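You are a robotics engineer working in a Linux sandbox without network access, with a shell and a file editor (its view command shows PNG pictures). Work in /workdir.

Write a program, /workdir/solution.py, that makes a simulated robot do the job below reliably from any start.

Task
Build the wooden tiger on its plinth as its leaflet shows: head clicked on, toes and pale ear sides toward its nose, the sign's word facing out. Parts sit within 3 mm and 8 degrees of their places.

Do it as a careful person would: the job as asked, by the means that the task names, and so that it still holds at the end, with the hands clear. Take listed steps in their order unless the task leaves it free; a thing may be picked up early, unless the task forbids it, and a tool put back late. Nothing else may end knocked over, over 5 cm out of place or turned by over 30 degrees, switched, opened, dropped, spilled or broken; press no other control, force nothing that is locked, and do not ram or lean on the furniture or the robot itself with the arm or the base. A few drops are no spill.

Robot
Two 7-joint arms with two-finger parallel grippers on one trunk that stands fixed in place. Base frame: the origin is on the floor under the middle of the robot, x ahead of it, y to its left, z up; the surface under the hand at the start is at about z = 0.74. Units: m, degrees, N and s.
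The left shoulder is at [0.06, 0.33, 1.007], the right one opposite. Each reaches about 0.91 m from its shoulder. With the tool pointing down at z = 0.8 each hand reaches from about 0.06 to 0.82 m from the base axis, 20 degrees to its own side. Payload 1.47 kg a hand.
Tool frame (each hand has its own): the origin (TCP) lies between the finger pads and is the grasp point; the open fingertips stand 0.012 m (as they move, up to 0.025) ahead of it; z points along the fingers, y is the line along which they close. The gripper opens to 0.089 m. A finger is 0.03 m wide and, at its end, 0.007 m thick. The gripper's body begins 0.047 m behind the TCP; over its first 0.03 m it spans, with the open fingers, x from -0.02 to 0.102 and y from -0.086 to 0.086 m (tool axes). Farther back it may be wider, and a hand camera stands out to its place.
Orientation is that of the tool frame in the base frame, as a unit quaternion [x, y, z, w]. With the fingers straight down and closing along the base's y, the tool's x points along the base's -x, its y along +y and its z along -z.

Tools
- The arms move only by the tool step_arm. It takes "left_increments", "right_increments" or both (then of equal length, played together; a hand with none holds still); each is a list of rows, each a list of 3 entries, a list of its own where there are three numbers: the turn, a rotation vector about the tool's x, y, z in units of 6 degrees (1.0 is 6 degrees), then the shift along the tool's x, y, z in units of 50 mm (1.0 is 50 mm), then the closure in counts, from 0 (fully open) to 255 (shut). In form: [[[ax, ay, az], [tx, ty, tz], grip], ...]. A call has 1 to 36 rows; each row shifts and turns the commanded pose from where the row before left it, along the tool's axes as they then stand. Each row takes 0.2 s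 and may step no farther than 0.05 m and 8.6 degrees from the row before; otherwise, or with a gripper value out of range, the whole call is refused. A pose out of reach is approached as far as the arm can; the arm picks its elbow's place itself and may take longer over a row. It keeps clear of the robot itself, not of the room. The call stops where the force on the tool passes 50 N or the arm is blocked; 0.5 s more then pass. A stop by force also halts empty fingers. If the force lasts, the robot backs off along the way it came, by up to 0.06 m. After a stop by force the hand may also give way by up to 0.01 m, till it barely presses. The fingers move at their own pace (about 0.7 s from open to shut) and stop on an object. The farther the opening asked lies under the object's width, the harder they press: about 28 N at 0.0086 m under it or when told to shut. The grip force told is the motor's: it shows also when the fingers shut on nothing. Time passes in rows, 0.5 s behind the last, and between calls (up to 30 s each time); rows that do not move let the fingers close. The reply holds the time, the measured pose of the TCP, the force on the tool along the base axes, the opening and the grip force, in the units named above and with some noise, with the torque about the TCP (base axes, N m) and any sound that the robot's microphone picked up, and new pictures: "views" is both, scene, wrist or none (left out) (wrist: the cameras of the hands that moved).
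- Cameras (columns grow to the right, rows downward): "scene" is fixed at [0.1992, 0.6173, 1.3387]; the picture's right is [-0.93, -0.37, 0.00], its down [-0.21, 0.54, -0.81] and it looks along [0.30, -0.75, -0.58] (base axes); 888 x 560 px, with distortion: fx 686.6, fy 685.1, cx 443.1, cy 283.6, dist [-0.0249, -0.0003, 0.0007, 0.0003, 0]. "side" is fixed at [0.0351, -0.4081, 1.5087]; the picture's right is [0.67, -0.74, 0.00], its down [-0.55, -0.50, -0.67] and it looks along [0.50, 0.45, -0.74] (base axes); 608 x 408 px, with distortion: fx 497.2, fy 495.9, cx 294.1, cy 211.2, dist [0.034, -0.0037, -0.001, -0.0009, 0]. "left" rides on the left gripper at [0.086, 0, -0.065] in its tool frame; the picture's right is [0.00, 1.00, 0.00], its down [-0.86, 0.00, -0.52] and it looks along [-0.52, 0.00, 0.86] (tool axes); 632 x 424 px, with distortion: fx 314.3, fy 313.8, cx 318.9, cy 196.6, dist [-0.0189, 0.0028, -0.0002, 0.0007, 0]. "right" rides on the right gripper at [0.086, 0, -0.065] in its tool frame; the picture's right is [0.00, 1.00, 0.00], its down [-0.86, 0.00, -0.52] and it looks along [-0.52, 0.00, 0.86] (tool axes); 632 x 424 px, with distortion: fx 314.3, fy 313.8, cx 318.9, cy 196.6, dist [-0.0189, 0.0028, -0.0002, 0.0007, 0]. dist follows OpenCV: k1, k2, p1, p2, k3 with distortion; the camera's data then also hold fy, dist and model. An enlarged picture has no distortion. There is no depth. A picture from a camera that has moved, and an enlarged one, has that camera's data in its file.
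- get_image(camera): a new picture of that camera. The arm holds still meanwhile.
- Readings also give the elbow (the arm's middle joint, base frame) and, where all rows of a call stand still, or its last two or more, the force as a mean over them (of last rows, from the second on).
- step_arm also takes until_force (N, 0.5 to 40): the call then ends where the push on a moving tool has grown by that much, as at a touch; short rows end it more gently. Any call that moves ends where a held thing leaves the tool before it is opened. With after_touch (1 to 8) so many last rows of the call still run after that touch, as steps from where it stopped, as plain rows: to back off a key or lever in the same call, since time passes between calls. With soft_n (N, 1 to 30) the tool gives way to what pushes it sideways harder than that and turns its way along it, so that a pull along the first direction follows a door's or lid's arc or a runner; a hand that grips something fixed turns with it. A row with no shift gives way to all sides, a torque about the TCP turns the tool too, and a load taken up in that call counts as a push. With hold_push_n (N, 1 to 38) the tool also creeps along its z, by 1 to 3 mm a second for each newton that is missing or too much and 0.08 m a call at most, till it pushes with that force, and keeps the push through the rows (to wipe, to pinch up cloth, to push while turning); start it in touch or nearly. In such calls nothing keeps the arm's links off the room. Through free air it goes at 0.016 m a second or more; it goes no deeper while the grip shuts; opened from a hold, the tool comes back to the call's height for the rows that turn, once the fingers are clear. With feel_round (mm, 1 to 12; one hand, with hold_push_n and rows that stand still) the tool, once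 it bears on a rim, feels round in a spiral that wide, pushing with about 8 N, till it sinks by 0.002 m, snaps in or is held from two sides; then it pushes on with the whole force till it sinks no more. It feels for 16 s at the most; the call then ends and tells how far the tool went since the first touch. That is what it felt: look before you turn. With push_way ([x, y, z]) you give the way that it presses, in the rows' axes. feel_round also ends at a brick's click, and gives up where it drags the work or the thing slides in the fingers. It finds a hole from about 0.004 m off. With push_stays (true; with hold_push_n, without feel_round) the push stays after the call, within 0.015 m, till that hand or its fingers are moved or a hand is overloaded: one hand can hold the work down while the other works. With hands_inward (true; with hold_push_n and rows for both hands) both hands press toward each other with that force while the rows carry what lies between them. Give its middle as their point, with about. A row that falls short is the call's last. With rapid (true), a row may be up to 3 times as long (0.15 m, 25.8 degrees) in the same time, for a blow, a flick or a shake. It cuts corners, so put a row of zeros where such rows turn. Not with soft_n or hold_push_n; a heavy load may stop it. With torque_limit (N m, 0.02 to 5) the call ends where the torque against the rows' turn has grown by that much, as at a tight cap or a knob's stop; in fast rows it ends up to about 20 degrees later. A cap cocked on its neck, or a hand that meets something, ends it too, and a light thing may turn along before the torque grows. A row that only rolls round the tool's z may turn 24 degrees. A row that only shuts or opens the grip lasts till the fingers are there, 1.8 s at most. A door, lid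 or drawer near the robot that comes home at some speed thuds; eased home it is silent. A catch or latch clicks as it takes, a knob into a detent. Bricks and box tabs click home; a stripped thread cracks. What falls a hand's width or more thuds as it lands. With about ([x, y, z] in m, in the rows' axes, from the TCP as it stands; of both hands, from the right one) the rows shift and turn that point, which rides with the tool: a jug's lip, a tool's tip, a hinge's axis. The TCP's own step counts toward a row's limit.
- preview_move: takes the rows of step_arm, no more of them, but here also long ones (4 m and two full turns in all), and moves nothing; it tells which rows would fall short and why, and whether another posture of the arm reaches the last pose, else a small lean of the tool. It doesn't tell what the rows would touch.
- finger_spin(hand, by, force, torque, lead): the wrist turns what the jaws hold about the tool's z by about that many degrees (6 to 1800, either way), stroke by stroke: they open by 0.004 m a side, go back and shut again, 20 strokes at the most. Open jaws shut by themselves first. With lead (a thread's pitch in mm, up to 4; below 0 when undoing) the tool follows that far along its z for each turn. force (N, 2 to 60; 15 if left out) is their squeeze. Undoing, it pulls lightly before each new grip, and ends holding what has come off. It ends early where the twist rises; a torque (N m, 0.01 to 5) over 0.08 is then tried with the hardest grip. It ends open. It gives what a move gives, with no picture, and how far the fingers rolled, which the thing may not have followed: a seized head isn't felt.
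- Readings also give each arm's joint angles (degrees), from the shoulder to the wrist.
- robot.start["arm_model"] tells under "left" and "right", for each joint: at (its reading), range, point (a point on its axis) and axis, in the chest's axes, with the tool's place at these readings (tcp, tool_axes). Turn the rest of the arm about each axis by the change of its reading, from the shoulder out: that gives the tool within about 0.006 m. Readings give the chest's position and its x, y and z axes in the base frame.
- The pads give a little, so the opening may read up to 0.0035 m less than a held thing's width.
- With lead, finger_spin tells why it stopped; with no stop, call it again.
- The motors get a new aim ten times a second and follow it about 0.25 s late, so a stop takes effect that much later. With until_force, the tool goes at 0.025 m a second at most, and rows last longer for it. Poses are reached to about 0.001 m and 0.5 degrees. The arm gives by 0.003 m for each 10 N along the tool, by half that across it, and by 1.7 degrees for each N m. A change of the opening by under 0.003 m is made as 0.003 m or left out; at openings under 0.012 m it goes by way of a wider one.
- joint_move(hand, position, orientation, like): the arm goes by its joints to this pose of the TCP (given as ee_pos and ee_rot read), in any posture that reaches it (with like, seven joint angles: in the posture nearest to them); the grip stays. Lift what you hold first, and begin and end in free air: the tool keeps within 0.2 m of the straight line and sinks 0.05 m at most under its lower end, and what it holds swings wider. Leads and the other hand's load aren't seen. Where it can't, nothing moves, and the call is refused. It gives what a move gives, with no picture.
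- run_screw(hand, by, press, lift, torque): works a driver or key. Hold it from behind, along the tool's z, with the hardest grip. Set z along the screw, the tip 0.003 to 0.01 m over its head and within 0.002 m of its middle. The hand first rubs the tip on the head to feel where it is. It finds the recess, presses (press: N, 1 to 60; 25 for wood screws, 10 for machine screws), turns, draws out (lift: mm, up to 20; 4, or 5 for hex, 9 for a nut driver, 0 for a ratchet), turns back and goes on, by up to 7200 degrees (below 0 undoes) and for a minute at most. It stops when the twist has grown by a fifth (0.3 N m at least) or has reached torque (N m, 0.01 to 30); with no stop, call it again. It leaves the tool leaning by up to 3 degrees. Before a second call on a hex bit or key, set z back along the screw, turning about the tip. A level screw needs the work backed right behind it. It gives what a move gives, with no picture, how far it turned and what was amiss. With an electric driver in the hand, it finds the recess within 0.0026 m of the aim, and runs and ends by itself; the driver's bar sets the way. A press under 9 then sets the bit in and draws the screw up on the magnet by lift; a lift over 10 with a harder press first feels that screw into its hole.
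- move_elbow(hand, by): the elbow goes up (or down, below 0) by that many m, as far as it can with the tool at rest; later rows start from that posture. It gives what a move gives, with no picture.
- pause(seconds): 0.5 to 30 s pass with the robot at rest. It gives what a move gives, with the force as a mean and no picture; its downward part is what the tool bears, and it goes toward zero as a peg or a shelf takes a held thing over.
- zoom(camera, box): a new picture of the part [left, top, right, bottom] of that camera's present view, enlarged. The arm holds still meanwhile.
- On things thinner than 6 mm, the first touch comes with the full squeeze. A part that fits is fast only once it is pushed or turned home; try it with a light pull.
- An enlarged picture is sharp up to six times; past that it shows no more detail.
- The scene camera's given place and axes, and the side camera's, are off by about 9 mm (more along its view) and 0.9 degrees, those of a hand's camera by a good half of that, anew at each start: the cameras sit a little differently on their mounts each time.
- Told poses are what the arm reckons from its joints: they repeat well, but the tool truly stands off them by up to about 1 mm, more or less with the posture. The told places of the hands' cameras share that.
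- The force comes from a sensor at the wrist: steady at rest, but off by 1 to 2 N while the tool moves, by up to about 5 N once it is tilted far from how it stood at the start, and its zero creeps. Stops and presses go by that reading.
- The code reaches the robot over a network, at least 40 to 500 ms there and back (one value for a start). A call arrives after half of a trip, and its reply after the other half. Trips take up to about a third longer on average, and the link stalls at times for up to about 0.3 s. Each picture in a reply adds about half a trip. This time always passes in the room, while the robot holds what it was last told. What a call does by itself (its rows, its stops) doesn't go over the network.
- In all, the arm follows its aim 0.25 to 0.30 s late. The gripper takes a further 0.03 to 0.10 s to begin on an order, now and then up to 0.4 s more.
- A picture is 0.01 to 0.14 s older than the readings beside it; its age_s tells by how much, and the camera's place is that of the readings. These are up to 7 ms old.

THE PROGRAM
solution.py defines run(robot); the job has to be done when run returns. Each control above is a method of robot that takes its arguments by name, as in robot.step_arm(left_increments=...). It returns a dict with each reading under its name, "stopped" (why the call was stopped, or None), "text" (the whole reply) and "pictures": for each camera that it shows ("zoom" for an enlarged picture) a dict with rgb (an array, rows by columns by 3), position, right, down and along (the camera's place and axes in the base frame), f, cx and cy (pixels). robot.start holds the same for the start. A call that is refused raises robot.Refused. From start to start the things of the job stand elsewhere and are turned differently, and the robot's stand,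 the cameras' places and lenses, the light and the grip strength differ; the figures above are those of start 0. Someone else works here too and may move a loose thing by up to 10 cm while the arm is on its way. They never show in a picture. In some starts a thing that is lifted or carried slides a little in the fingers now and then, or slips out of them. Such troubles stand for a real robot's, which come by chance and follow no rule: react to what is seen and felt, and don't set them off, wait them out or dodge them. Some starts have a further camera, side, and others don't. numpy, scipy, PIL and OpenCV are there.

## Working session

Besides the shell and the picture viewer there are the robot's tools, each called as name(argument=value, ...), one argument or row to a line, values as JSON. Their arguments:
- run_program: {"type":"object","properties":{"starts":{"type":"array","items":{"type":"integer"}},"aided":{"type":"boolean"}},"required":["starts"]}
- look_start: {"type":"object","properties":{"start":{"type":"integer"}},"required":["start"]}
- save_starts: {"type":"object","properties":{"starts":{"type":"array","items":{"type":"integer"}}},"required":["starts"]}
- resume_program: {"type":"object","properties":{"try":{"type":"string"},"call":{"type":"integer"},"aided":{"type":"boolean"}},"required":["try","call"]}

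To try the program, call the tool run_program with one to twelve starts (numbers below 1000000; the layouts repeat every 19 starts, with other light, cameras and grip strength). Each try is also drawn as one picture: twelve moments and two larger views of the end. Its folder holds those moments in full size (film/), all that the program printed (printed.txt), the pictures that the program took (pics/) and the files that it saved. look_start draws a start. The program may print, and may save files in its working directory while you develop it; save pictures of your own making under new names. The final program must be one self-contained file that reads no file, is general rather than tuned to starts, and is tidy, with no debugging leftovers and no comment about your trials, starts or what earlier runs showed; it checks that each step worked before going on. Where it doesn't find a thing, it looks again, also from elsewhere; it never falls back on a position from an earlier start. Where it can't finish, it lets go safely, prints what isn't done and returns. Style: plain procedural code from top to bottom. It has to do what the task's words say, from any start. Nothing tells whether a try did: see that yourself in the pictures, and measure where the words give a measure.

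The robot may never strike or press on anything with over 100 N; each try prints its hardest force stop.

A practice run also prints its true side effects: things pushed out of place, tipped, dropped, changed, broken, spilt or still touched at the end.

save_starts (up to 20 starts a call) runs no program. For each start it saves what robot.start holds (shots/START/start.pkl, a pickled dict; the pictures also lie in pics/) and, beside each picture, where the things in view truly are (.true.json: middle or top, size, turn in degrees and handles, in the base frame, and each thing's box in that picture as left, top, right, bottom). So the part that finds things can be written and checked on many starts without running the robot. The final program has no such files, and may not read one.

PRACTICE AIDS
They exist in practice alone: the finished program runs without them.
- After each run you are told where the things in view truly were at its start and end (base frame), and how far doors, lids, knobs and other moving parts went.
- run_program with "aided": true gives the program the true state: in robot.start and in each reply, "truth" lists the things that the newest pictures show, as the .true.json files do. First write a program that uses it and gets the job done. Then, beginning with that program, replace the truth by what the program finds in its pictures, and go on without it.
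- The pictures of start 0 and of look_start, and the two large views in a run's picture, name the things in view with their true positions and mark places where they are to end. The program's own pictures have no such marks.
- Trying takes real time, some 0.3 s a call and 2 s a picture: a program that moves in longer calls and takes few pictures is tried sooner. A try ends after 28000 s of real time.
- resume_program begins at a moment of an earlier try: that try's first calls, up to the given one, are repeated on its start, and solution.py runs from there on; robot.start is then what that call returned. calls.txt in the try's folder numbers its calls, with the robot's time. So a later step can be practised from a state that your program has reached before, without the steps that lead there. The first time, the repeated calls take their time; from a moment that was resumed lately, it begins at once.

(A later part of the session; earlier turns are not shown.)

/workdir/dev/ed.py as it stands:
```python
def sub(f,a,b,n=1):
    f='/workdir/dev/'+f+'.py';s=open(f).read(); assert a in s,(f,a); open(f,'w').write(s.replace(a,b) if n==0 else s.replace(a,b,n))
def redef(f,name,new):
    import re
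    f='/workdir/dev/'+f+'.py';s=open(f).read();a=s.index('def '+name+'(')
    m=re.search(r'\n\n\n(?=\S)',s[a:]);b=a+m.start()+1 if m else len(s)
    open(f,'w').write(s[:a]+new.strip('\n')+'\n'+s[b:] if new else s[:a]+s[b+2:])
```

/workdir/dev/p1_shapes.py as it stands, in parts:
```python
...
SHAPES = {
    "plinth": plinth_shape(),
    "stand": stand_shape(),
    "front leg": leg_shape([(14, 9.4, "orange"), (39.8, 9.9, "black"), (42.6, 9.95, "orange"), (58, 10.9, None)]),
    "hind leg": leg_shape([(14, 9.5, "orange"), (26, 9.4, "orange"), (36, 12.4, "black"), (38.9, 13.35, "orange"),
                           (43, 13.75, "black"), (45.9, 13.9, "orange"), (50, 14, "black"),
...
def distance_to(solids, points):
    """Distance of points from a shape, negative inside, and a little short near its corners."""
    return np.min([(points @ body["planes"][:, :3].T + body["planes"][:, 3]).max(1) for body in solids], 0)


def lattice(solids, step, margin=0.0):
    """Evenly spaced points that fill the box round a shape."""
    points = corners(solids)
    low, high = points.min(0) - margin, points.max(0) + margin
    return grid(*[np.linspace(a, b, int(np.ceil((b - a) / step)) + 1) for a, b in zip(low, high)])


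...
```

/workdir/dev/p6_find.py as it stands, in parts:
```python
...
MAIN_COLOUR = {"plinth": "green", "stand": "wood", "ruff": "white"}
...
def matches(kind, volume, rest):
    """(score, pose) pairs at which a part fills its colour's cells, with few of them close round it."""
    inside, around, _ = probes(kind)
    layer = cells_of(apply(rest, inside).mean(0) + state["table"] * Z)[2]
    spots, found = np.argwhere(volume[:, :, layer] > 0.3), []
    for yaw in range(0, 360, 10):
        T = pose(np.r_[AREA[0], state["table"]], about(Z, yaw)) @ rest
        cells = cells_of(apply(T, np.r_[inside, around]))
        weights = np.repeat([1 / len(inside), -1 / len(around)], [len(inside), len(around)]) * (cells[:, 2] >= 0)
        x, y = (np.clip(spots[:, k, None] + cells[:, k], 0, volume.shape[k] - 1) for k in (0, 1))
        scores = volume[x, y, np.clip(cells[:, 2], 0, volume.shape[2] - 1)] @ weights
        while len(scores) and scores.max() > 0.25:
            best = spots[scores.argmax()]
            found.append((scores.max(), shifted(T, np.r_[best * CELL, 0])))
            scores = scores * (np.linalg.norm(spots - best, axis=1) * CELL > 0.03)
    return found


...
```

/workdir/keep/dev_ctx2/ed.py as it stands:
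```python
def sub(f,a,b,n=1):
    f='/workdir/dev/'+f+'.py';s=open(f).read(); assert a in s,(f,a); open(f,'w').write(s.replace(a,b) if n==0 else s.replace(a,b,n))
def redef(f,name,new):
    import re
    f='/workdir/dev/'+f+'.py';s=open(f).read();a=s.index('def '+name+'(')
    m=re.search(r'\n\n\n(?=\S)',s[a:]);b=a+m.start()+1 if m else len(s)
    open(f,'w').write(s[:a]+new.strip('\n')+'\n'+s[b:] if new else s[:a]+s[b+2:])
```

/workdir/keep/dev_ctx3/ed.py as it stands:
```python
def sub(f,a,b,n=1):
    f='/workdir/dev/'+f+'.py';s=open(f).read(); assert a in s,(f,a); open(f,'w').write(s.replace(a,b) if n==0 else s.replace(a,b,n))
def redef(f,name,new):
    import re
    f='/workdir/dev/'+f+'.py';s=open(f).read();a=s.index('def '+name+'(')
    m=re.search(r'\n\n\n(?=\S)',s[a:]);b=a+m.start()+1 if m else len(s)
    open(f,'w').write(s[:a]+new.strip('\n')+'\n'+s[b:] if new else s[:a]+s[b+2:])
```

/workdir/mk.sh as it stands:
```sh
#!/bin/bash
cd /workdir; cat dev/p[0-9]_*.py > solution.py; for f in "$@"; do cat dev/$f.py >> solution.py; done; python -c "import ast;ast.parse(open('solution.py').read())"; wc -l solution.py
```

run_program(
  starts=[0,4,5,8,11,12],
)

```text
start 0: the program ran to its end; ended at 60 s after 32 calls; force stops 0; side effects: none; picture: runs/014_start0/film.png
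truly, at the start (base frame, m): tiger plinth middle [0.551, 0.07, 0.751], turned -178.0 degrees; front leg middle [0.665, -0.043, 0.774], turned -51.0 degrees; front leg middle [0.397, 0.057, 0.774], turned 2.0 degrees; hind leg middle [0.596, 0.196, 0.774], turned -33.0 degrees; hind leg middle [0.525, 0.191, 0.774], turned -106.0 degrees; tiger body middle [0.413, 0.214, 0.779], turned -14.0 degrees; neck ruff middle [0.578, -0.079, 0.747], turned -157.0 degrees; tiger ear middle [0.599, -0.173, 0.763], turned -75.0 degrees; tiger ear middle [0.612, -0.221, 0.763], turned -75.0 degrees; tiger tail middle [0.42, -0.274, 0.748], turned -44.0 degrees; name sign middle [0.562, -0.24, 0.761], turned -75.0 degrees; tiger head middle [0.442, -0.109, 0.763], turned 151.0 degrees; long rose stem middle [0.606, -0.388, 0.832], turned -90.0 degrees; short rose stem middle [0.545, -0.39, 0.812], turned -90.0 degrees; leaf sprig middle [0.485, -0.39, 0.795], turned -90.0 degrees; parts stand middle [0.589, -0.232, 0.748], turned -75.0 degrees
truly, at the end (base frame, m): tiger plinth middle [0.551, 0.07, 0.751], turned -178.0 degrees; front leg middle [0.665, -0.043, 0.774], turned -51.0 degrees; front leg middle [0.397, 0.057, 0.774], turned 2.0 degrees; hind leg middle [0.596, 0.196, 0.774], turned -33.0 degrees; hind leg middle [0.525, 0.191, 0.774], turned -106.0 degrees; tiger body middle [0.413, 0.214, 0.779], turned -14.0 degrees; neck ruff middle [0.578, -0.079, 0.747], turned -157.0 degrees; tiger ear middle [0.599, -0.173, 0.763], turned -75.0 degrees; tiger ear middle [0.612, -0.221, 0.763], turned -75.0 degrees; tiger tail middle [0.42, -0.274, 0.748], turned -44.0 degrees; name sign middle [0.562, -0.24, 0.761], turned -75.0 degrees; tiger head middle [0.442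, -0.109, 0.763], turned 151.0 degrees; long rose stem middle [0.606, -0.388, 0.832], turned -90.0 degrees; short rose stem middle [0.545, -0.39, 0.812], turned -90.0 degrees; leaf sprig middle [0.485, -0.39, 0.795], turned -90.0 degrees; leaf sprig middle [0.425, -0.39, 0.795], turned -90.0 degrees
epdims, initial=initial, where=where)
    return ufunc.reduce(obj, axis, dtype, out, **passkwargs)
           ~~~~~~~~~~~~^^^^^^^^^^^^^^^^^^^^^^^^^^^^^^^^^^^^^
ValueError: zero-size array to reduction operation minimum which has no identity

built 0 calls 32 cpu 8

start 4: the program ran to its end; ended at 61 s after 31 calls; force stops 0; side effects: none; picture: runs/014_start4/film.png
truly, at the start (base frame, m): tiger plinth middle [0.422, 0.103, 0.751], turned 92.0 degrees; front leg middle [0.345, 0.344, 0.774], turned 59.0 degrees; front leg middle [0.249, 0.344, 0.774], turned 158.0 degrees; hind leg middle [0.283, 0.265, 0.774], turned 169.0 degrees; hind leg middle [0.469, 0.28, 0.774], turned 141.0 degrees; tiger body middle [0.607, 0.292, 0.779], turned 127.0 degrees; neck ruff middle [0.272, -0.169, 0.747], turned -140.0 degrees; tiger ear middle [0.501, -0.06, 0.763], turned -88.0 degrees; tiger ear middle [0.503, -0.11, 0.763], turned -88.0 degrees; tiger tail middle [0.36, -0.053, 0.747], turned -95.0 degrees; name sign middle [0.45, -0.117, 0.761], turned -88.0 degrees; tiger head middle [0.277, 0.167, 0.763], turned -141.0 degrees; long rose stem middle [0.505, -0.338, 0.832], turned -90.0 degrees; leaf sprig middle [0.385, -0.34, 0.795], turned -90.0 degrees; short rose stem middle [0.445, -0.34, 0.812], turned -90.0 degrees; leaf sprig middle [0.325, -0.34, 0.795], turned -90.0 degrees
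truly, at the end (base frame, m): tiger plinth middle [0.422, 0.103, 0.751], turned 92.0 degrees; front leg middle [0.345, 0.344, 0.774], turned 59.0 degrees; front leg middle [0.249, 0.344, 0.774], turned 158.0 degrees; hind leg middle [0.283, 0.265, 0.774], turned 169.0 degrees; hind leg middle [0.469, 0.28, 0.774], turned 141.0 degrees; tiger body middle [0.607, 0.292, 0.779], turned 127.0 degrees; neck ruff middle [0.272, -0.169, 0.747], turned -140.0 degrees; tiger ear middle [0.501, -0.06, 0.763], turned -88.0 degrees; tiger ear middle [0.503, -0.11, 0.763], turned -88.0 degrees; tiger tail middle [0.36, -0.053, 0.747], turned -95.0 degrees; name sign middle [0.45, -0.117, 0.761], turned -88.0 degrees; tiger head middle [0.277, 0.167, 0.763], turned -141.0 degrees; parts stand middle [0.478, -0.116, 0.748], turned -88.0 degrees; long rose stem middle [0.505, -0.338, 0.832], turned -90.0 degrees; short rose stem middle [0.445, -0.34, 0.812], turned -90.0 degrees; leaf sprig middle [0.385, -0.34, 0.795], turned -90.0 degrees
epdims, initial=initial, where=where)
    return ufunc.reduce(obj, axis, dtype, out, **passkwargs)
           ~~~~~~~~~~~~^^^^^^^^^^^^^^^^^^^^^^^^^^^^^^^^^^^^^
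ValueError: zero-size array to reduction operation minimum which has no identity

built 0 calls 31 cpu 8

start 5: the program ran to its end; ended at 61 s after 32 calls; force stops 0; side effects: none; picture: runs/014_start5/film.png
truly, at the start (base frame, m): tiger plinth middle [0.422, 0.147, 0.751], turned -89.0 degrees; front leg middle [0.267, -0.003, 0.774], turned 178.0 degrees; front leg middle [0.293, 0.398, 0.774], turned -124.0 degrees; hind leg middle [0.389, 0.353, 0.774], turned -69.0 degrees; hind leg middle [0.293, 0.265, 0.774], turned -165.0 degrees; tiger body middle [0.494, 0.35, 0.779], turned 107.0 degrees; neck ruff middle [0.543, 0.158, 0.747], turned -2.0 degrees; tiger ear middle [0.477, -0.089, 0.763], turned -120.0 degrees; tiger ear middle [0.452, -0.133, 0.763], turned -120.0 degrees; tiger tail middle [0.546, 0.027, 0.747], turned 6.0 degrees; name sign middle [0.404, -0.111, 0.761], turned -120.0 degrees; tiger head middle [0.286, 0.165, 0.763], turned -99.0 degrees; parts stand middle [0.428, -0.125, 0.748], turned -120.0 degrees; long rose stem middle [0.505, -0.288, 0.832], turned -90.0 degrees; short rose stem middle [0.445, -0.29, 0.812], turned -90.0 degrees; leaf sprig middle [0.385, -0.29, 0.795], turned -90.0 degrees
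truly, at the end (base frame, m): tiger plinth middle [0.422, 0.147, 0.751], turned -89.0 degrees; front leg middle [0.267, -0.003, 0.774], turned 178.0 degrees; front leg middle [0.293, 0.398, 0.774], turned -124.0 degrees; hind leg middle [0.389, 0.353, 0.774], turned -69.0 degrees; hind leg middle [0.293, 0.265, 0.774], turned -165.0 degrees; tiger body middle [0.494, 0.35, 0.779], turned 107.0 degrees; neck ruff middle [0.543, 0.158, 0.747], turned -2.0 degrees; tiger ear middle [0.477, -0.089, 0.763], turned -120.0 degrees; tiger ear middle [0.452, -0.133, 0.763], turned -120.0 degrees; tiger tail middle [0.546, 0.027, 0.747], turned 6.0 degrees; name sign middle [0.404, -0.111, 0.761], turned -120.0 degrees; tiger head middle [0.286, 0.165, 0.763], turned -99.0 degrees; long rose stem middle [0.505, -0.288, 0.832], turned -90.0 degrees; parts stand middle [0.428, -0.125, 0.748], turned -120.0 degrees; short rose stem middle [0.445, -0.29, 0.812], turned -90.0 degrees; leaf sprig middle [0.385, -0.29, 0.795], turned -90.0 degrees
epdims, initial=initial, where=where)
    return ufunc.reduce(obj, axis, dtype, out, **passkwargs)
           ~~~~~~~~~~~~^^^^^^^^^^^^^^^^^^^^^^^^^^^^^^^^^^^^^
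ValueError: zero-size array to reduction operation minimum which has no identity

built 0 calls 32 cpu 8

start 8: the program ran to its end; ended at 65 s after 32 calls; force stops 0; side effects: none; picture: runs/014_start8/film.png
truly, at the start (base frame, m): tiger plinth middle [0.412, 0.13, 0.751], turned -84.0 degrees; front leg middle [0.37, 0.293, 0.774], turned 72.0 degrees; front leg middle [0.34, 0.407, 0.774], turned 169.0 degrees; hind leg middle [0.52, 0.086, 0.774], turned -136.0 degrees; hind leg middle [0.282, 0.102, 0.774], turned 136.0 degrees; tiger body middle [0.457, 0.374, 0.779], turned 1.0 degrees; neck ruff middle [0.326, -0.038, 0.747], turned 171.0 degrees; tiger ear middle [0.537, -0.092, 0.763], turned -102.0 degrees; tiger ear middle [0.527, -0.141, 0.763], turned -102.0 degrees; tiger tail middle [0.23, -0.027, 0.747], turned 129.0 degrees; name sign middle [0.474, -0.134, 0.761], turned -102.0 degrees; tiger head middle [0.304, -0.147, 0.763], turned -178.0 degrees; long rose stem middle [0.505, -0.288, 0.832], turned -90.0 degrees; parts stand middle [0.501, -0.14, 0.748], turned -102.0 degrees; short rose stem middle [0.445, -0.29, 0.812], turned -90.0 degrees; leaf sprig middle [0.385, -0.29, 0.795], turned -90.0 degrees
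truly, at the end (base frame, m): tiger plinth middle [0.412, 0.13, 0.751], turned -84.0 degrees; front leg middle [0.37, 0.293, 0.774], turned 72.0 degrees; front leg middle [0.34, 0.407, 0.774], turned 169.0 degrees; hind leg middle [0.52, 0.086, 0.774], turned -136.0 degrees; hind leg middle [0.282, 0.102, 0.774], turned 136.0 degrees; tiger body middle [0.457, 0.374, 0.779], turned 1.0 degrees; neck ruff middle [0.326, -0.038, 0.747], turned 171.0 degrees; tiger ear middle [0.537, -0.092, 0.763], turned -102.0 degrees; tiger ear middle [0.527, -0.141, 0.763], turned -102.0 degrees; tiger tail middle [0.23, -0.027, 0.747], turned 129.0 degrees; name sign middle [0.474, -0.134, 0.761], turned -102.0 degrees; tiger head middle [0.304, -0.147, 0.763], turned -178.0 degrees; long rose stem middle [0.505, -0.288, 0.832], turned -90.0 degrees; short rose stem middle [0.445, -0.29, 0.812], turned -90.0 degrees; leaf sprig middle [0.385, -0.29, 0.795], turned -90.0 degrees; long rose stem middle [0.506, -0.348, 0.832], turned -90.0 degrees
epdims, initial=initial, where=where)
    return ufunc.reduce(obj, axis, dtype, out, **passkwargs)
           ~~~~~~~~~~~~^^^^^^^^^^^^^^^^^^^^^^^^^^^^^^^^^^^^^
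ValueError: zero-size array to reduction operation minimum which has no identity

built 0 calls 32 cpu 8

start 11: the program ran to its end; ended at 52 s after 31 calls; force stops 0; side effects: none; picture: runs/014_start11/film.png
truly, at the start (base frame, m): tiger plinth middle [0.477, 0.067, 0.751], turned -159.0 degrees; front leg middle [0.368, 0.2, 0.774], turned 67.0 degrees; front leg middle [0.376, 0.288, 0.774], turned 61.0 degrees; hind leg middle [0.319, 0.172, 0.774], turned 89.0 degrees; hind leg middle [0.267, 0.325, 0.774], turned -50.0 degrees; tiger body middle [0.492, 0.296, 0.779], turned -57.0 degrees; neck ruff middle [0.28, 0.052, 0.747], turned -30.0 degrees; tiger ear middle [0.468, -0.085, 0.763], turned -89.0 degrees; tiger ear middle [0.469, -0.135, 0.763], turned -89.0 degrees; tiger tail middle [0.558, -0.153, 0.747], turned -130.0 degrees; name sign middle [0.416, -0.142, 0.761], turned -89.0 degrees; tiger head middle [0.282, -0.048, 0.763], turned 16.0 degrees; parts stand middle [0.444, -0.141, 0.748], turned -89.0 degrees; long rose stem middle [0.505, -0.338, 0.832], turned -90.0 degrees; short rose stem middle [0.445, -0.34, 0.812], turned -90.0 degrees; leaf sprig middle [0.385, -0.34, 0.795], turned -90.0 degrees
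truly, at the end (base frame, m): tiger plinth middle [0.477, 0.067, 0.751], turned -159.0 degrees; front leg middle [0.368, 0.2, 0.774], turned 67.0 degrees; front leg middle [0.376, 0.288, 0.774], turned 61.0 degrees; hind leg middle [0.319, 0.172, 0.774], turned 89.0 degrees; hind leg middle [0.267, 0.325, 0.774], turned -50.0 degrees; tiger body middle [0.492, 0.296, 0.779], turned -57.0 degrees; neck ruff middle [0.28, 0.052, 0.747], turned -30.0 degrees; tiger ear middle [0.468, -0.085, 0.763], turned -89.0 degrees; tiger ear middle [0.469, -0.135, 0.763], turned -89.0 degrees; tiger tail middle [0.558, -0.153, 0.747], turned -130.0 degrees; name sign middle [0.416, -0.142, 0.761], turned -89.0 degrees; tiger head middle [0.282, -0.048, 0.763], turned 16.0 degrees; parts stand middle [0.444, -0.141, 0.748], turned -89.0 degrees; leaf sprig middle [0.385, -0.34, 0.795], turned -90.0 degrees; leaf sprig middle [0.325, -0.34, 0.795], turned -90.0 degrees; short rose stem middle [0.445, -0.34, 0.812], turned -90.0 degrees
truly, parts that move: light switch rocker turns from -7 (shut) to 7 (open) degrees: 7 at the start, 7 to 7 on the way, 7 at the end
epdims, initial=initial, where=where)
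    return ufunc.reduce(obj, axis, dtype, out, **passkwargs)
           ~~~~~~~~~~~~^^^^^^^^^^^^^^^^^^^^^^^^^^^^^^^^^^^^^
ValueError: zero-size array to reduction operation minimum which has no identity

built 0 calls 31 cpu 8

start 12: the program ran to its end; ended at 50 s after 30 calls; force stops 0; side effects: none; picture: runs/014_start12/film.png
truly, at the start (base frame, m): tiger plinth middle [0.464, 0.014, 0.751], turned 121.0 degrees; front leg middle [0.295, 0.208, 0.774], turned 67.0 degrees; front leg middle [0.453, 0.168, 0.774], turned 171.0 degrees; hind leg middle [0.357, -0.156, 0.774], turned 32.0 degrees; hind leg middle [0.392, 0.188, 0.774], turned 39.0 degrees; tiger body middle [0.485, 0.274, 0.779], turned -75.0 degrees; neck ruff middle [0.295, 0.126, 0.747], turned 162.0 degrees; tiger ear middle [0.48, -0.145, 0.763], turned -82.0 degrees; tiger ear middle [0.487, -0.195, 0.763], turned -82.0 degrees; tiger tail middle [0.276, -0.2, 0.748], turned 118.0 degrees; name sign middle [0.435, -0.207, 0.761], turned -82.0 degrees; tiger head middle [0.272, -0.03, 0.763], turned 129.0 degrees; long rose stem middle [0.506, -0.388, 0.832], turned -90.0 degrees; short rose stem middle [0.445, -0.39, 0.812], turned -90.0 degrees; leaf sprig middle [0.385, -0.39, 0.795], turned -90.0 degrees; leaf sprig middle [0.325, -0.39, 0.795], turned -90.0 degrees
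truly, at the end (base frame, m): tiger plinth middle [0.464, 0.014, 0.751], turned 121.0 degrees; front leg middle [0.295, 0.208, 0.774], turned 67.0 degrees; front leg middle [0.453, 0.168, 0.774], turned 171.0 degrees; hind leg middle [0.357, -0.156, 0.774], turned 32.0 degrees; hind leg middle [0.392, 0.188, 0.774], turned 39.0 degrees; tiger body middle [0.485, 0.274, 0.779], turned -75.0 degrees; neck ruff middle [0.295, 0.126, 0.747], turned 162.0 degrees; tiger ear middle [0.48, -0.145, 0.763], turned -82.0 degrees; tiger ear middle [0.487, -0.195, 0.763], turned -82.0 degrees; tiger tail middle [0.276, -0.2, 0.748], turned 118.0 degrees; name sign middle [0.435, -0.207, 0.761], turned -82.0 degrees; tiger head middle [0.272, -0.03, 0.763], turned 129.0 degrees; long rose stem middle [0.506, -0.388, 0.832], turned -90.0 degrees; short rose stem middle [0.445, -0.39, 0.812], turned -90.0 degrees; long rose stem middle [0.506, -0.448, 0.832], turned -90.0 degrees; leaf sprig middle [0.385, -0.39, 0.795], turned -90.0 degrees
truly, parts that move: light switch rocker turns from -7 (shut) to 7 (open) degrees: 7 at the start, 7 to 7 on the way, 7 at the end
epdims, initial=initial, where=where)
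    return ufunc.reduce(obj, axis, dtype, out, **passkwargs)
           ~~~~~~~~~~~~^^^^^^^^^^^^^^^^^^^^^^^^^^^^^^^^^^^^^
ValueError: zero-size array to reduction operation minimum which has no identity

built 0 calls 30 cpu 8
```

```bash
cd /workdir && tail -22 runs/014_start0/log.txt | grep -v '^ *[~^]*$' | cut -c1-200 | tail -14
```

```text
  File "solution.py", line 1198, in find_standing
    for place in likely_places(kinds, volumes)[:len(missing(kinds)) + 2]:
  File "solution.py", line 1090, in likely_places
    cells = cells_of(apply(part["pose"], probes(part["kind"])[2]))
  File "solution.py", line 1061, in probes
    inside = distance_to([body for body in solids if body["colour"] == MAIN_COLOUR.get(kind, "orange")], points) < -0.0005
  File "solution.py", line 265, in distance_to
    return np.min([(points @ body["planes"][:, :3].T + body["planes"][:, 3]).max(1) for body in solids], 0)
    return _wrapreduction(a, np.minimum, 'min', axis, None, out,
                          keepdims=keepdims, initial=initial, where=where)
    return ufunc.reduce(obj, axis, dtype, out, **passkwargs)
ValueError: zero-size array to reduction operation minimum which has no identity
```

```bash
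cd /workdir/dev && PYTHONPATH=. python - <<'EOF'
from ed import *
redef('p6_find','probes','''
def filling(kind):
    """Points that fill a part and a little more."""
    points = lattice(SHAPES[kind], 0.003, 0.006)
    return points[distance_to(SHAPES[kind], points) < 0.005]


@functools.cache
def probes(kind):
    """Points in a part's main colour, and points close round it."""
    solids = [body for body in SHAPES[kind] if not body["mark"]]
    coloured = [body for body in solids if body["colour"] == MAIN_COLOUR.get(kind, "orange")]
    points, rng = lattice(solids, 0.003, 0.012), np.random.default_rng(0)
    inside, around = distance_to(coloured, points) < -0.0005, np.abs(distance_to(solids, points) - 0.008) < 0.003
    return rng.choice(points[inside], 100), rng.choice(points[around], 160)
''')
sub('p6_find','inside, around, _ = probes(kind)','inside, around = probes(kind)')
sub('p6_find','probes(part["kind"])[2]','filling(part["kind"])')
EOF
cd ..; ./mk.sh log slip
```

```text
2153 solution.py
```

run_program(
  starts=[0,5],
)

```text
start 0: the program ran to its end; ended at 934 s after 478 calls; force stops 0; side effects: none; picture: runs/015_start0/film.png
truly, at the start (base frame, m): tiger plinth middle [0.551, 0.07, 0.751], turned -178.0 degrees; front leg middle [0.665, -0.043, 0.774], turned -51.0 degrees; front leg middle [0.397, 0.057, 0.774], turned 2.0 degrees; hind leg middle [0.596, 0.196, 0.774], turned -33.0 degrees; hind leg middle [0.525, 0.191, 0.774], turned -106.0 degrees; tiger body middle [0.413, 0.214, 0.779], turned -14.0 degrees; neck ruff middle [0.578, -0.079, 0.747], turned -157.0 degrees; tiger ear middle [0.599, -0.173, 0.763], turned -75.0 degrees; tiger ear middle [0.612, -0.221, 0.763], turned -75.0 degrees; tiger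 tail middle [0.42, -0.274, 0.748], turned -44.0 degrees; name sign middle [0.562, -0.24, 0.761], turned -75.0 degrees; tiger head middle [0.442, -0.109, 0.763], turned 151.0 degrees; long rose stem middle [0.606, -0.388, 0.832], turned -90.0 degrees; short rose stem middle [0.545, -0.39, 0.812], turned -90.0 degrees; leaf sprig middle [0.485, -0.39, 0.795], turned -90.0 degrees; parts stand middle [0.589, -0.232, 0.748], turned -75.0 degrees
truly, at the end (base frame, m): tiger plinth middle [0.551, 0.07, 0.751], turned -178.0 degrees; front leg middle [0.608, 0.105, 0.771], turned -179.0 degrees; front leg middle [0.608, 0.057, 0.785], turned -178.0 degrees; hind leg middle [0.51, 0.07, 0.788], turned -178.0 degrees; hind leg middle [0.512, 0.036, 0.788], turned -178.0 degrees; tiger body middle [0.581, 0.004, 0.788], turned -80.0 degrees; neck ruff middle [0.58, -0.085, 0.747], turned -154.0 degrees; tiger ear middle [0.599, -0.173, 0.763], turned -75.0 degrees; tiger ear middle [0.612, -0.221, 0.763], turned -75.0 degrees; tiger tail middle [0.42, -0.274, 0.748], turned -44.0 degrees; name sign middle [0.562, -0.24, 0.761], turned -75.0 degrees; tiger head middle [0.442, -0.109, 0.763], turned 151.0 degrees; leaf sprig middle [0.425, -0.39, 0.795], turned -90.0 degrees; leaf sprig middle [0.485, -0.45, 0.795], turned -90.0 degrees; leaf sprig middle [0.485, -0.39, 0.795], turned -90.0 degrees; moss block middle [0.385, -0.64, 0.758], turned -90.0 degrees
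[140] Taking stock, since the hind leg was dropped.
[230] Taking stock, since the hind leg was dropped.
[352] Taking stock, since the body slipped out of the fingers.
[478] Not put on: body, ruff, head, ear, ear, tail, sign.
built 4 calls 478 cpu 161

start 5: the program ran to its end; ended at 1514 s after 796 calls; force stops 0; side effects: none; picture: runs/015_start5/film.png
truly, at the start (base frame, m): tiger plinth middle [0.422, 0.147, 0.751], turned -89.0 degrees; front leg middle [0.267, -0.003, 0.774], turned 178.0 degrees; front leg middle [0.293, 0.398, 0.774], turned -124.0 degrees; hind leg middle [0.389, 0.353, 0.774], turned -69.0 degrees; hind leg middle [0.293, 0.265, 0.774], turned -165.0 degrees; tiger body middle [0.494, 0.35, 0.779], turned 107.0 degrees; neck ruff middle [0.543, 0.158, 0.747], turned -2.0 degrees; tiger ear middle [0.477, -0.089, 0.763], turned -120.0 degrees; tiger ear middle [0.452, -0.133, 0.763], turned -120.0 degrees; tiger tail middle [0.546, 0.027, 0.747], turned 6.0 degrees; name sign middle [0.404, -0.111, 0.761], turned -120.0 degrees; tiger head middle [0.286, 0.165, 0.763], turned -99.0 degrees; parts stand middle [0.428, -0.125, 0.748], turned -120.0 degrees; long rose stem middle [0.505, -0.288, 0.832], turned -90.0 degrees; short rose stem middle [0.445, -0.29, 0.812], turned -90.0 degrees; leaf sprig middle [0.385, -0.29, 0.795], turned -90.0 degrees
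truly, at the end (base frame, m): tiger plinth middle [0.422, 0.147, 0.751], turned -89.0 degrees; front leg middle [0.454, 0.203, 0.788], turned -89.0 degrees; front leg middle [0.42, 0.203, 0.788], turned -89.0 degrees; hind leg middle [0.455, 0.106, 0.788], turned -89.0 degrees; hind leg middle [0.421, 0.106, 0.788], turned -89.0 degrees; tiger body middle [0.438, 0.148, 0.851], turned -90.0 degrees; neck ruff middle [0.438, 0.197, 0.871], turned 25.0 degrees; tiger ear middle [0.423, 0.191, 0.932], turned -90.0 degrees; tiger ear middle [0.453, 0.191, 0.932], turned -87.0 degrees; tiger tail middle [0.439, 0.084, 0.896], turned -90.0 degrees; name sign middle [0.383, 0.146, 0.771], turned -90.0 degrees; tiger head middle [0.438, 0.203, 0.903], turned -90.0 degrees; leaf sprig middle [0.385, -0.35, 0.795], turned -90.0 degrees; moss block middle [0.285, -0.54, 0.758], turned -90.0 degrees; leaf sprig middle [0.325, -0.29, 0.795], turned -90.0 degrees; short rose stem middle [0.445, -0.35, 0.812], turned -90.0 degrees
[198] Taking stock, since the ruff was dropped.
[315] Taking stock, since the ear was dropped.
[393] Taking stock, since the ear does not sit in its place.
[478] Taking stock, since the tail was dropped.
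[670] Taking stock, since the sign slipped out of the fingers.
[731] Taking stock, since a move was refused: it found no way there; nothing moved.
[795] The tiger is built.
built 11 calls 795 cpu 217
```

```bash
cd /workdir; grep -v "^\S* \S*     [lr] " runs/015_start0/log.txt | awk -F'[][ ]' '$2>=135' | cut -c1-170 | head -120
```

```text
[135 246s]   gap 27.6 of 28.0
[138 252s] DROP hind leg 0.7 (568 38 895)
[140 255s] PRINT Taking stock, since the hind leg was dropped.
[162 296s]   confirm plinth None [48] (-0.8 0.8 -0.4)(-0.6 0.1 -0.1) 0.94/1505 
[164 300s]   confirm stand None [49] (-0.2 -1.8 0.8)(-0.6 0.7 0.1) 0.71/607 
[166 304s]   confirm hind leg None [50] (0.1 0.7 -0.4)(-0.4 0.0 0.2) 0.97/806 
[167 304s]   confirm body None [51] (-0.2 0.2 -0.3)(-0.3 0.0 -0.2) 0.92/1067 
[169 308s]   confirm ruff None [52] (-0.6 -0.3 0.4)(-0.3 -0.2 -0.8) 0.76/560 
[170 308s]   confirm head None [53] (0.5 1.5 0.0)(-0.1 0.1 -0.1) 0.99/737 
[172 310s]   confirm ear None [54] (-2.5 0.8 -1.4)(1.9 0.7 -0.0) 1.00/138 0.56/236 
[174 312s]   confirm ear None [55] (-2.6 0.8 -1.4)(1.8 0.6 -0.2) 1.00/137 0.54/233 
[175 312s]   confirm tail None [56] (-0.1 0.6 1.2)(0.0 0.1 -0.2) 0.98/510 
[177 317s]   confirm sign None [57] (-0.7 -0.2 -0.3)(-0.4 0.0 -0.1) 0.97/1013 0.96/707 0.93/376 0.48/531 
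[179 320s]   confirm front leg 1 [58] (-0.3 -1.6 0.6)(0.3 0.3 0.5) 0.96/498 
[180 320s]   confirm front leg 0 [59] (-0.6 0.0 0.5)(-0.2 0.1 -0.1) 0.95/565 
[184 337s] search (530 -82 754) r 50 [60, 61] True 0.74 [('hind leg', '(544 -83 750)', '(0.93 -0.01 -0.36)')]
[184 337s]   plan hind leg 14.4 cpu 5
[184 337s]   plan hind leg 0.0 cpu 1
[186 352s] take left hind leg (6 -0 61) slant 0 cost 0.0
[189 357s]   measure hind leg [62] (-0.6 -0.6 0.5)(-0.2 0.0 -0.1) 0.95 1075 
[192 361s]   measure hind leg [62, 63] (0.1 -0.7 1.9)(0.2 -0.0 0.3) 0.95 1022 
[194 364s]   gap 27.6 of 28.0
[199 371s]   in hand [64] (-1.1 -0.0 0.6)(0.1 0.2 0.2) 0.90 969
[200 371s]   measure plinth [65] (-0.6 -0.7 0.5)(0.1 0.4 0.0) 0.97 779 
[203 374s]   in hand [66] (-0.0 0.0 0.0)(0.0 0.0 -0.0) 0.89 981
[204 374s]   measure plinth [67, 65] (0.3 -0.3 0.3)(0.0 -0.2 -0.2) 0.95 781 
[204 374s] push hind leg home (505.6 35.3 815.1)
[209 385s]   pushed hind leg (1.1 -0.3 0.5)(0.1 -0.0 -0.1)
[212 388s]   measure hind leg [68] (0.2 -0.2 0.0)(0.0 0.0 0.2) 0.93 946 
[212 388s] MOUNTED 2 hind leg (-0.2 0.2 0.0)(-0.0 -0.0 0.2)
[212 388s]   plan hind leg 14.4 cpu 3
[214 396s] take right hind leg (22 -0 45) slant 6 cost 0.2
[219 405s]   measure hind leg [69] (-2.3 1.5 1.3)(-1.3 0.3 -0.2) 0.89 645 
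[222 409s]   measure hind leg [69, 70] (1.3 0.2 2.4)(-0.3 -1.0 0.3) 0.82 686 
[224 413s]   gap 27.6 of 28.0
[226 414s]   in hand [71] (-0.0 0.0 -0.3)(-0.5 -0.1 -0.2) 0.25 327
[226 414s] PASS right
[226 414s]   passed False
[226 414s] SET ASIDE right
[228 422s] DROP hind leg 0.7 (431 -14 840)
[230 425s] PRINT Taking stock, since the hind leg was dropped.
[254 470s]   confirm plinth None [80] (0.6 1.3 -1.4)(0.0 -0.1 0.5) 0.88/1523 
[256 474s]   confirm stand None [81] (-0.3 0.6 -0.4)(0.2 0.2 -0.0) 0.86/681 
[260 481s]   confirm body None [82] (0.2 -0.3 0.4)(0.3 -0.1 0.1) 0.93/1232 
[262 485s]   confirm ruff None [83] (0.6 1.4 1.1)(0.4 -0.2 -0.2) 0.95/518 
[264 488s]   confirm head None [84] (0.2 -1.1 0.3)(0.2 -0.0 -0.0) 0.99/546 
[265 488s]   confirm ear None [85] (1.2 -3.3 0.6)(-1.0 -0.5 -0.5) 0.87/225 0.87/125 
[267 491s]   confirm ear None [86] (0.1 -3.2 0.4)(-0.9 -0.2 0.2) 0.90/210 0.93/120 
[269 494s]   confirm tail None [87] (-0.4 -0.1 -0.3)(0.4 0.9 0.4) 0.97/436 
[271 501s]   confirm sign None [88] (-0.2 -1.1 0.1)(0.2 0.2 -0.1) 0.95/615 0.97/391 0.91/277 0.73/377 
[273 503s]   confirm hind leg 2 [89] (-0.6 -1.1 0.9)(0.1 0.1 -0.1) 0.95/846 
[274 503s]   confirm front leg 1 [90] (-0.4 -0.6 0.2)(-0.0 0.2 -0.3) 0.98/520 
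[275 503s]   confirm front leg 0 [91] (-0.6 -1.1 0.3)(-0.1 0.2 -0.3) 0.97/515 
[279 518s] search (454 -30 756) r 58 [92, 93] True 0.96 [('hind leg', '(457 -31 752)', '(0.00 -1.00 0.04)')]
[279 518s]   plan hind leg 14.6 cpu 4
[279 518s] take left hind leg (6 -17 50) slant 0 cost 0.2
[282 531s]   measure hind leg [94] (0.2 0.2 0.7)(-0.2 0.1 0.1) 0.96 892 
[285 536s]   measure hind leg [94, 95] (0.2 -0.5 0.8)(-0.2 -0.3 0.0) 0.92 1064 
[287 539s]   gap 27.6 of 28.0
[289 540s]   in hand [96] (-1.2 0.3 0.1)(0.2 -0.3 -0.4) 0.90 888
[289 540s] PASS left
[289 540s]   passed False
[289 540s] SET ASIDE left
[293 549s]   in hand [97] (0.0 0.0 0.8)(0.1 1.9 -0.1) 0.80 886
[298 558s]   measure hind leg [98] (0.3 -0.1 0.6)(0.3 -0.0 -0.5) 0.97 903 
[298 558s]   plan hind leg 6.3 cpu 6
[298 558s] take left hind leg (0 -16 9) slant 0 cost 1.7
[301 571s]   measure hind leg [99] (-0.1 -0.5 0.9)(0.1 -0.4 0.1) 0.97 770 
[304 575s]   measure hind leg [99, 100] (-0.1 0.1 -0.0)(-0.1 0.0 0.0) 0.97 862 
[306 579s]   gap 35.9 of 36.0
[308 580s]   in hand [101] (-0.5 -0.1 0.1)(0.7 -0.0 1.0) 0.93 766
[308 580s] PASS left
[310 584s]   in hand [102] (0.1 -0.0 -0.1)(0.2 0.2 0.1) 0.93 749
[310 584s] take right hind leg (6 -0 61) slant 44 cost 0.0
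[313 589s]   measure hind leg [103] (-0.0 1.8 -1.3)(-0.4 -0.3 1.4) 0.94 1026 
[316 594s]   measure hind leg [103, 104] (0.0 -0.7 0.3)(0.1 0.0 -0.0) 0.87 965 
[318 597s]   gap 27.6 of 28.0
[320 600s]   passed True
[323 605s]   in hand [105] (0.1 -0.0 -0.2)(-0.1 1.1 2.8) 0.84 927
[324 605s]   measure plinth [106] (0.6 -0.4 0.2)(0.1 0.0 -0.1) 0.80 2065 
[328 611s]   in hand [107] (0.0 0.0 0.0)(-0.0 0.1 -0.4) 0.85 838
[329 611s]   measure plinth [108, 106] (-0.0 0.2 0.0)(-0.1 -0.1 -0.1) 0.81 2063 
[329 611s] push hind leg home (506.2 70.4 812.4)
[336 624s]   pushed hind leg (-0.7 -0.3 0.9)(0.1 0.1 0.0)
[339 627s]   measure hind leg [109] (-0.8 -0.1 0.8)(-0.1 -0.1 -0.4) 0.92 986 
[339 627s] MOUNTED 3 hind leg (0.8 0.1 0.8)(0.1 0.1 -0.4)
[339 627s]   plan body 0.4 cpu 0
[341 633s] take left body (-0 0 44) slant 0 cost 0.0
[344 637s]   measure body [110] (-0.8 0.3 0.5)(-0.0 0.0 -0.0) 0.91 1020 
[347 641s]   measure body [110, 111] (-0.0 0.0 0.1)(-0.1 0.0 0.0) 0.90 1276 
[349 645s]   gap 56.0 of 56.0
[352 651s] STOP joint_move stopped (left hand): the held thing left the tool; the commanded pose is now the measured one None ['(520 -12 901)', '(250 -501 1150)']
[352 651s] PRINT Taking stock, since the body slipped out of the fingers.
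[374 690s]   confirm plinth None [120] GONE 0.57/1900 
[376 693s]   confirm stand None [121] (0.3 -1.0 0.7)(-0.3 0.0 0.0) 0.69/635 
[378 696s]   confirm ruff None [122] GONE 0.38/530 
[380 699s]   confirm head None [123] (-0.3 0.5 -1.0)(-0.3 -0.1 0.0) 0.99/640 
[382 701s]   confirm ear None [124] (-1.4 2.1 -0.5)(0.4 0.2 -1.1) 0.93/137 0.56/229 
[384 703s]   confirm ear None [125] (-0.3 2.5 -0.1)(0.3 0.1 -1.6) 0.95/137 0.56/228 
[385 703s]   confirm tail None [126] (0.9 -0.2 0.6)(-0.4 -0.9 -0.4) 0.97/560 
[387 707s]   confirm sign None [127] (0.4 1.1 -0.3)(-0.3 -0.2 0.1) 0.98/1066 0.97/745 0.94/395 0.48/548 
[389 711s] identify plinth [128] 18 (489 68 748) yaw 3 0.18 1621 rival plinth 0.09 1469 rejected
[390 711s] identify plinth [129] 21 (487 68 748) yaw 3 0.19 1670 rival plinth 0.16 1751 rejected
[391 711s] identify plinth [130] 7 (547 91 748) yaw -169 0.10 1812 rival plinth 0.06 1656 rejected
[393 722s] search (557 45 760) r 70 [131] False None []
[398 738s] search (842 67 767) r 48 [132] True 0.79 [('ruff', '(843 78 763)', '(0.66 0.10 0.75)')]
[399 738s] search (842 67 767) r 48 [133] False None []
[403 753s] search (148 -466 758) r 70 [134] False None []
[405 759s] search (598 -500 780) r 30 [135] False None []
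[408 768s] search (786 465 745) r 35 [136] False None []
[411 777s] search (728 -402 743) r 26 [137] False None []
[415 789s] search (578 -190 761) r 60 [138, 139] False 0.80 []
[419 799s] search (602 -277 762) r 60 [140, 141] False 0.39 []
[421 803s] identify body [142] 22 (561 2 777) yaw -75 0.19 904 rival body 0.14 806 rejected
[422 803s] identify body [143] 23 (570 -31 777) yaw 105 0.16 915 rival body 0.14 907 rejected
[423 803s] identify body [144] 23 (560 57 777) yaw 10 0.12 1010 rival body 0.13 1106 rejected
[423 803s]   tight way right 12
[447 853s] identify plinth [153] 13 (503 89 749) yaw -100 0.06 1536 rival plinth 0.07 1582 rejected
[448 853s] identify plinth [154] 18 (498 69 748) yaw 3 0.16 1555 rival plinth 0.07 1570 rejected
[452 875s] search (557 45 760) r 70 [155, 156] True 0.80 [('body', '(581 4 786)', '(-0.30 -0.95 0.04)')]
```

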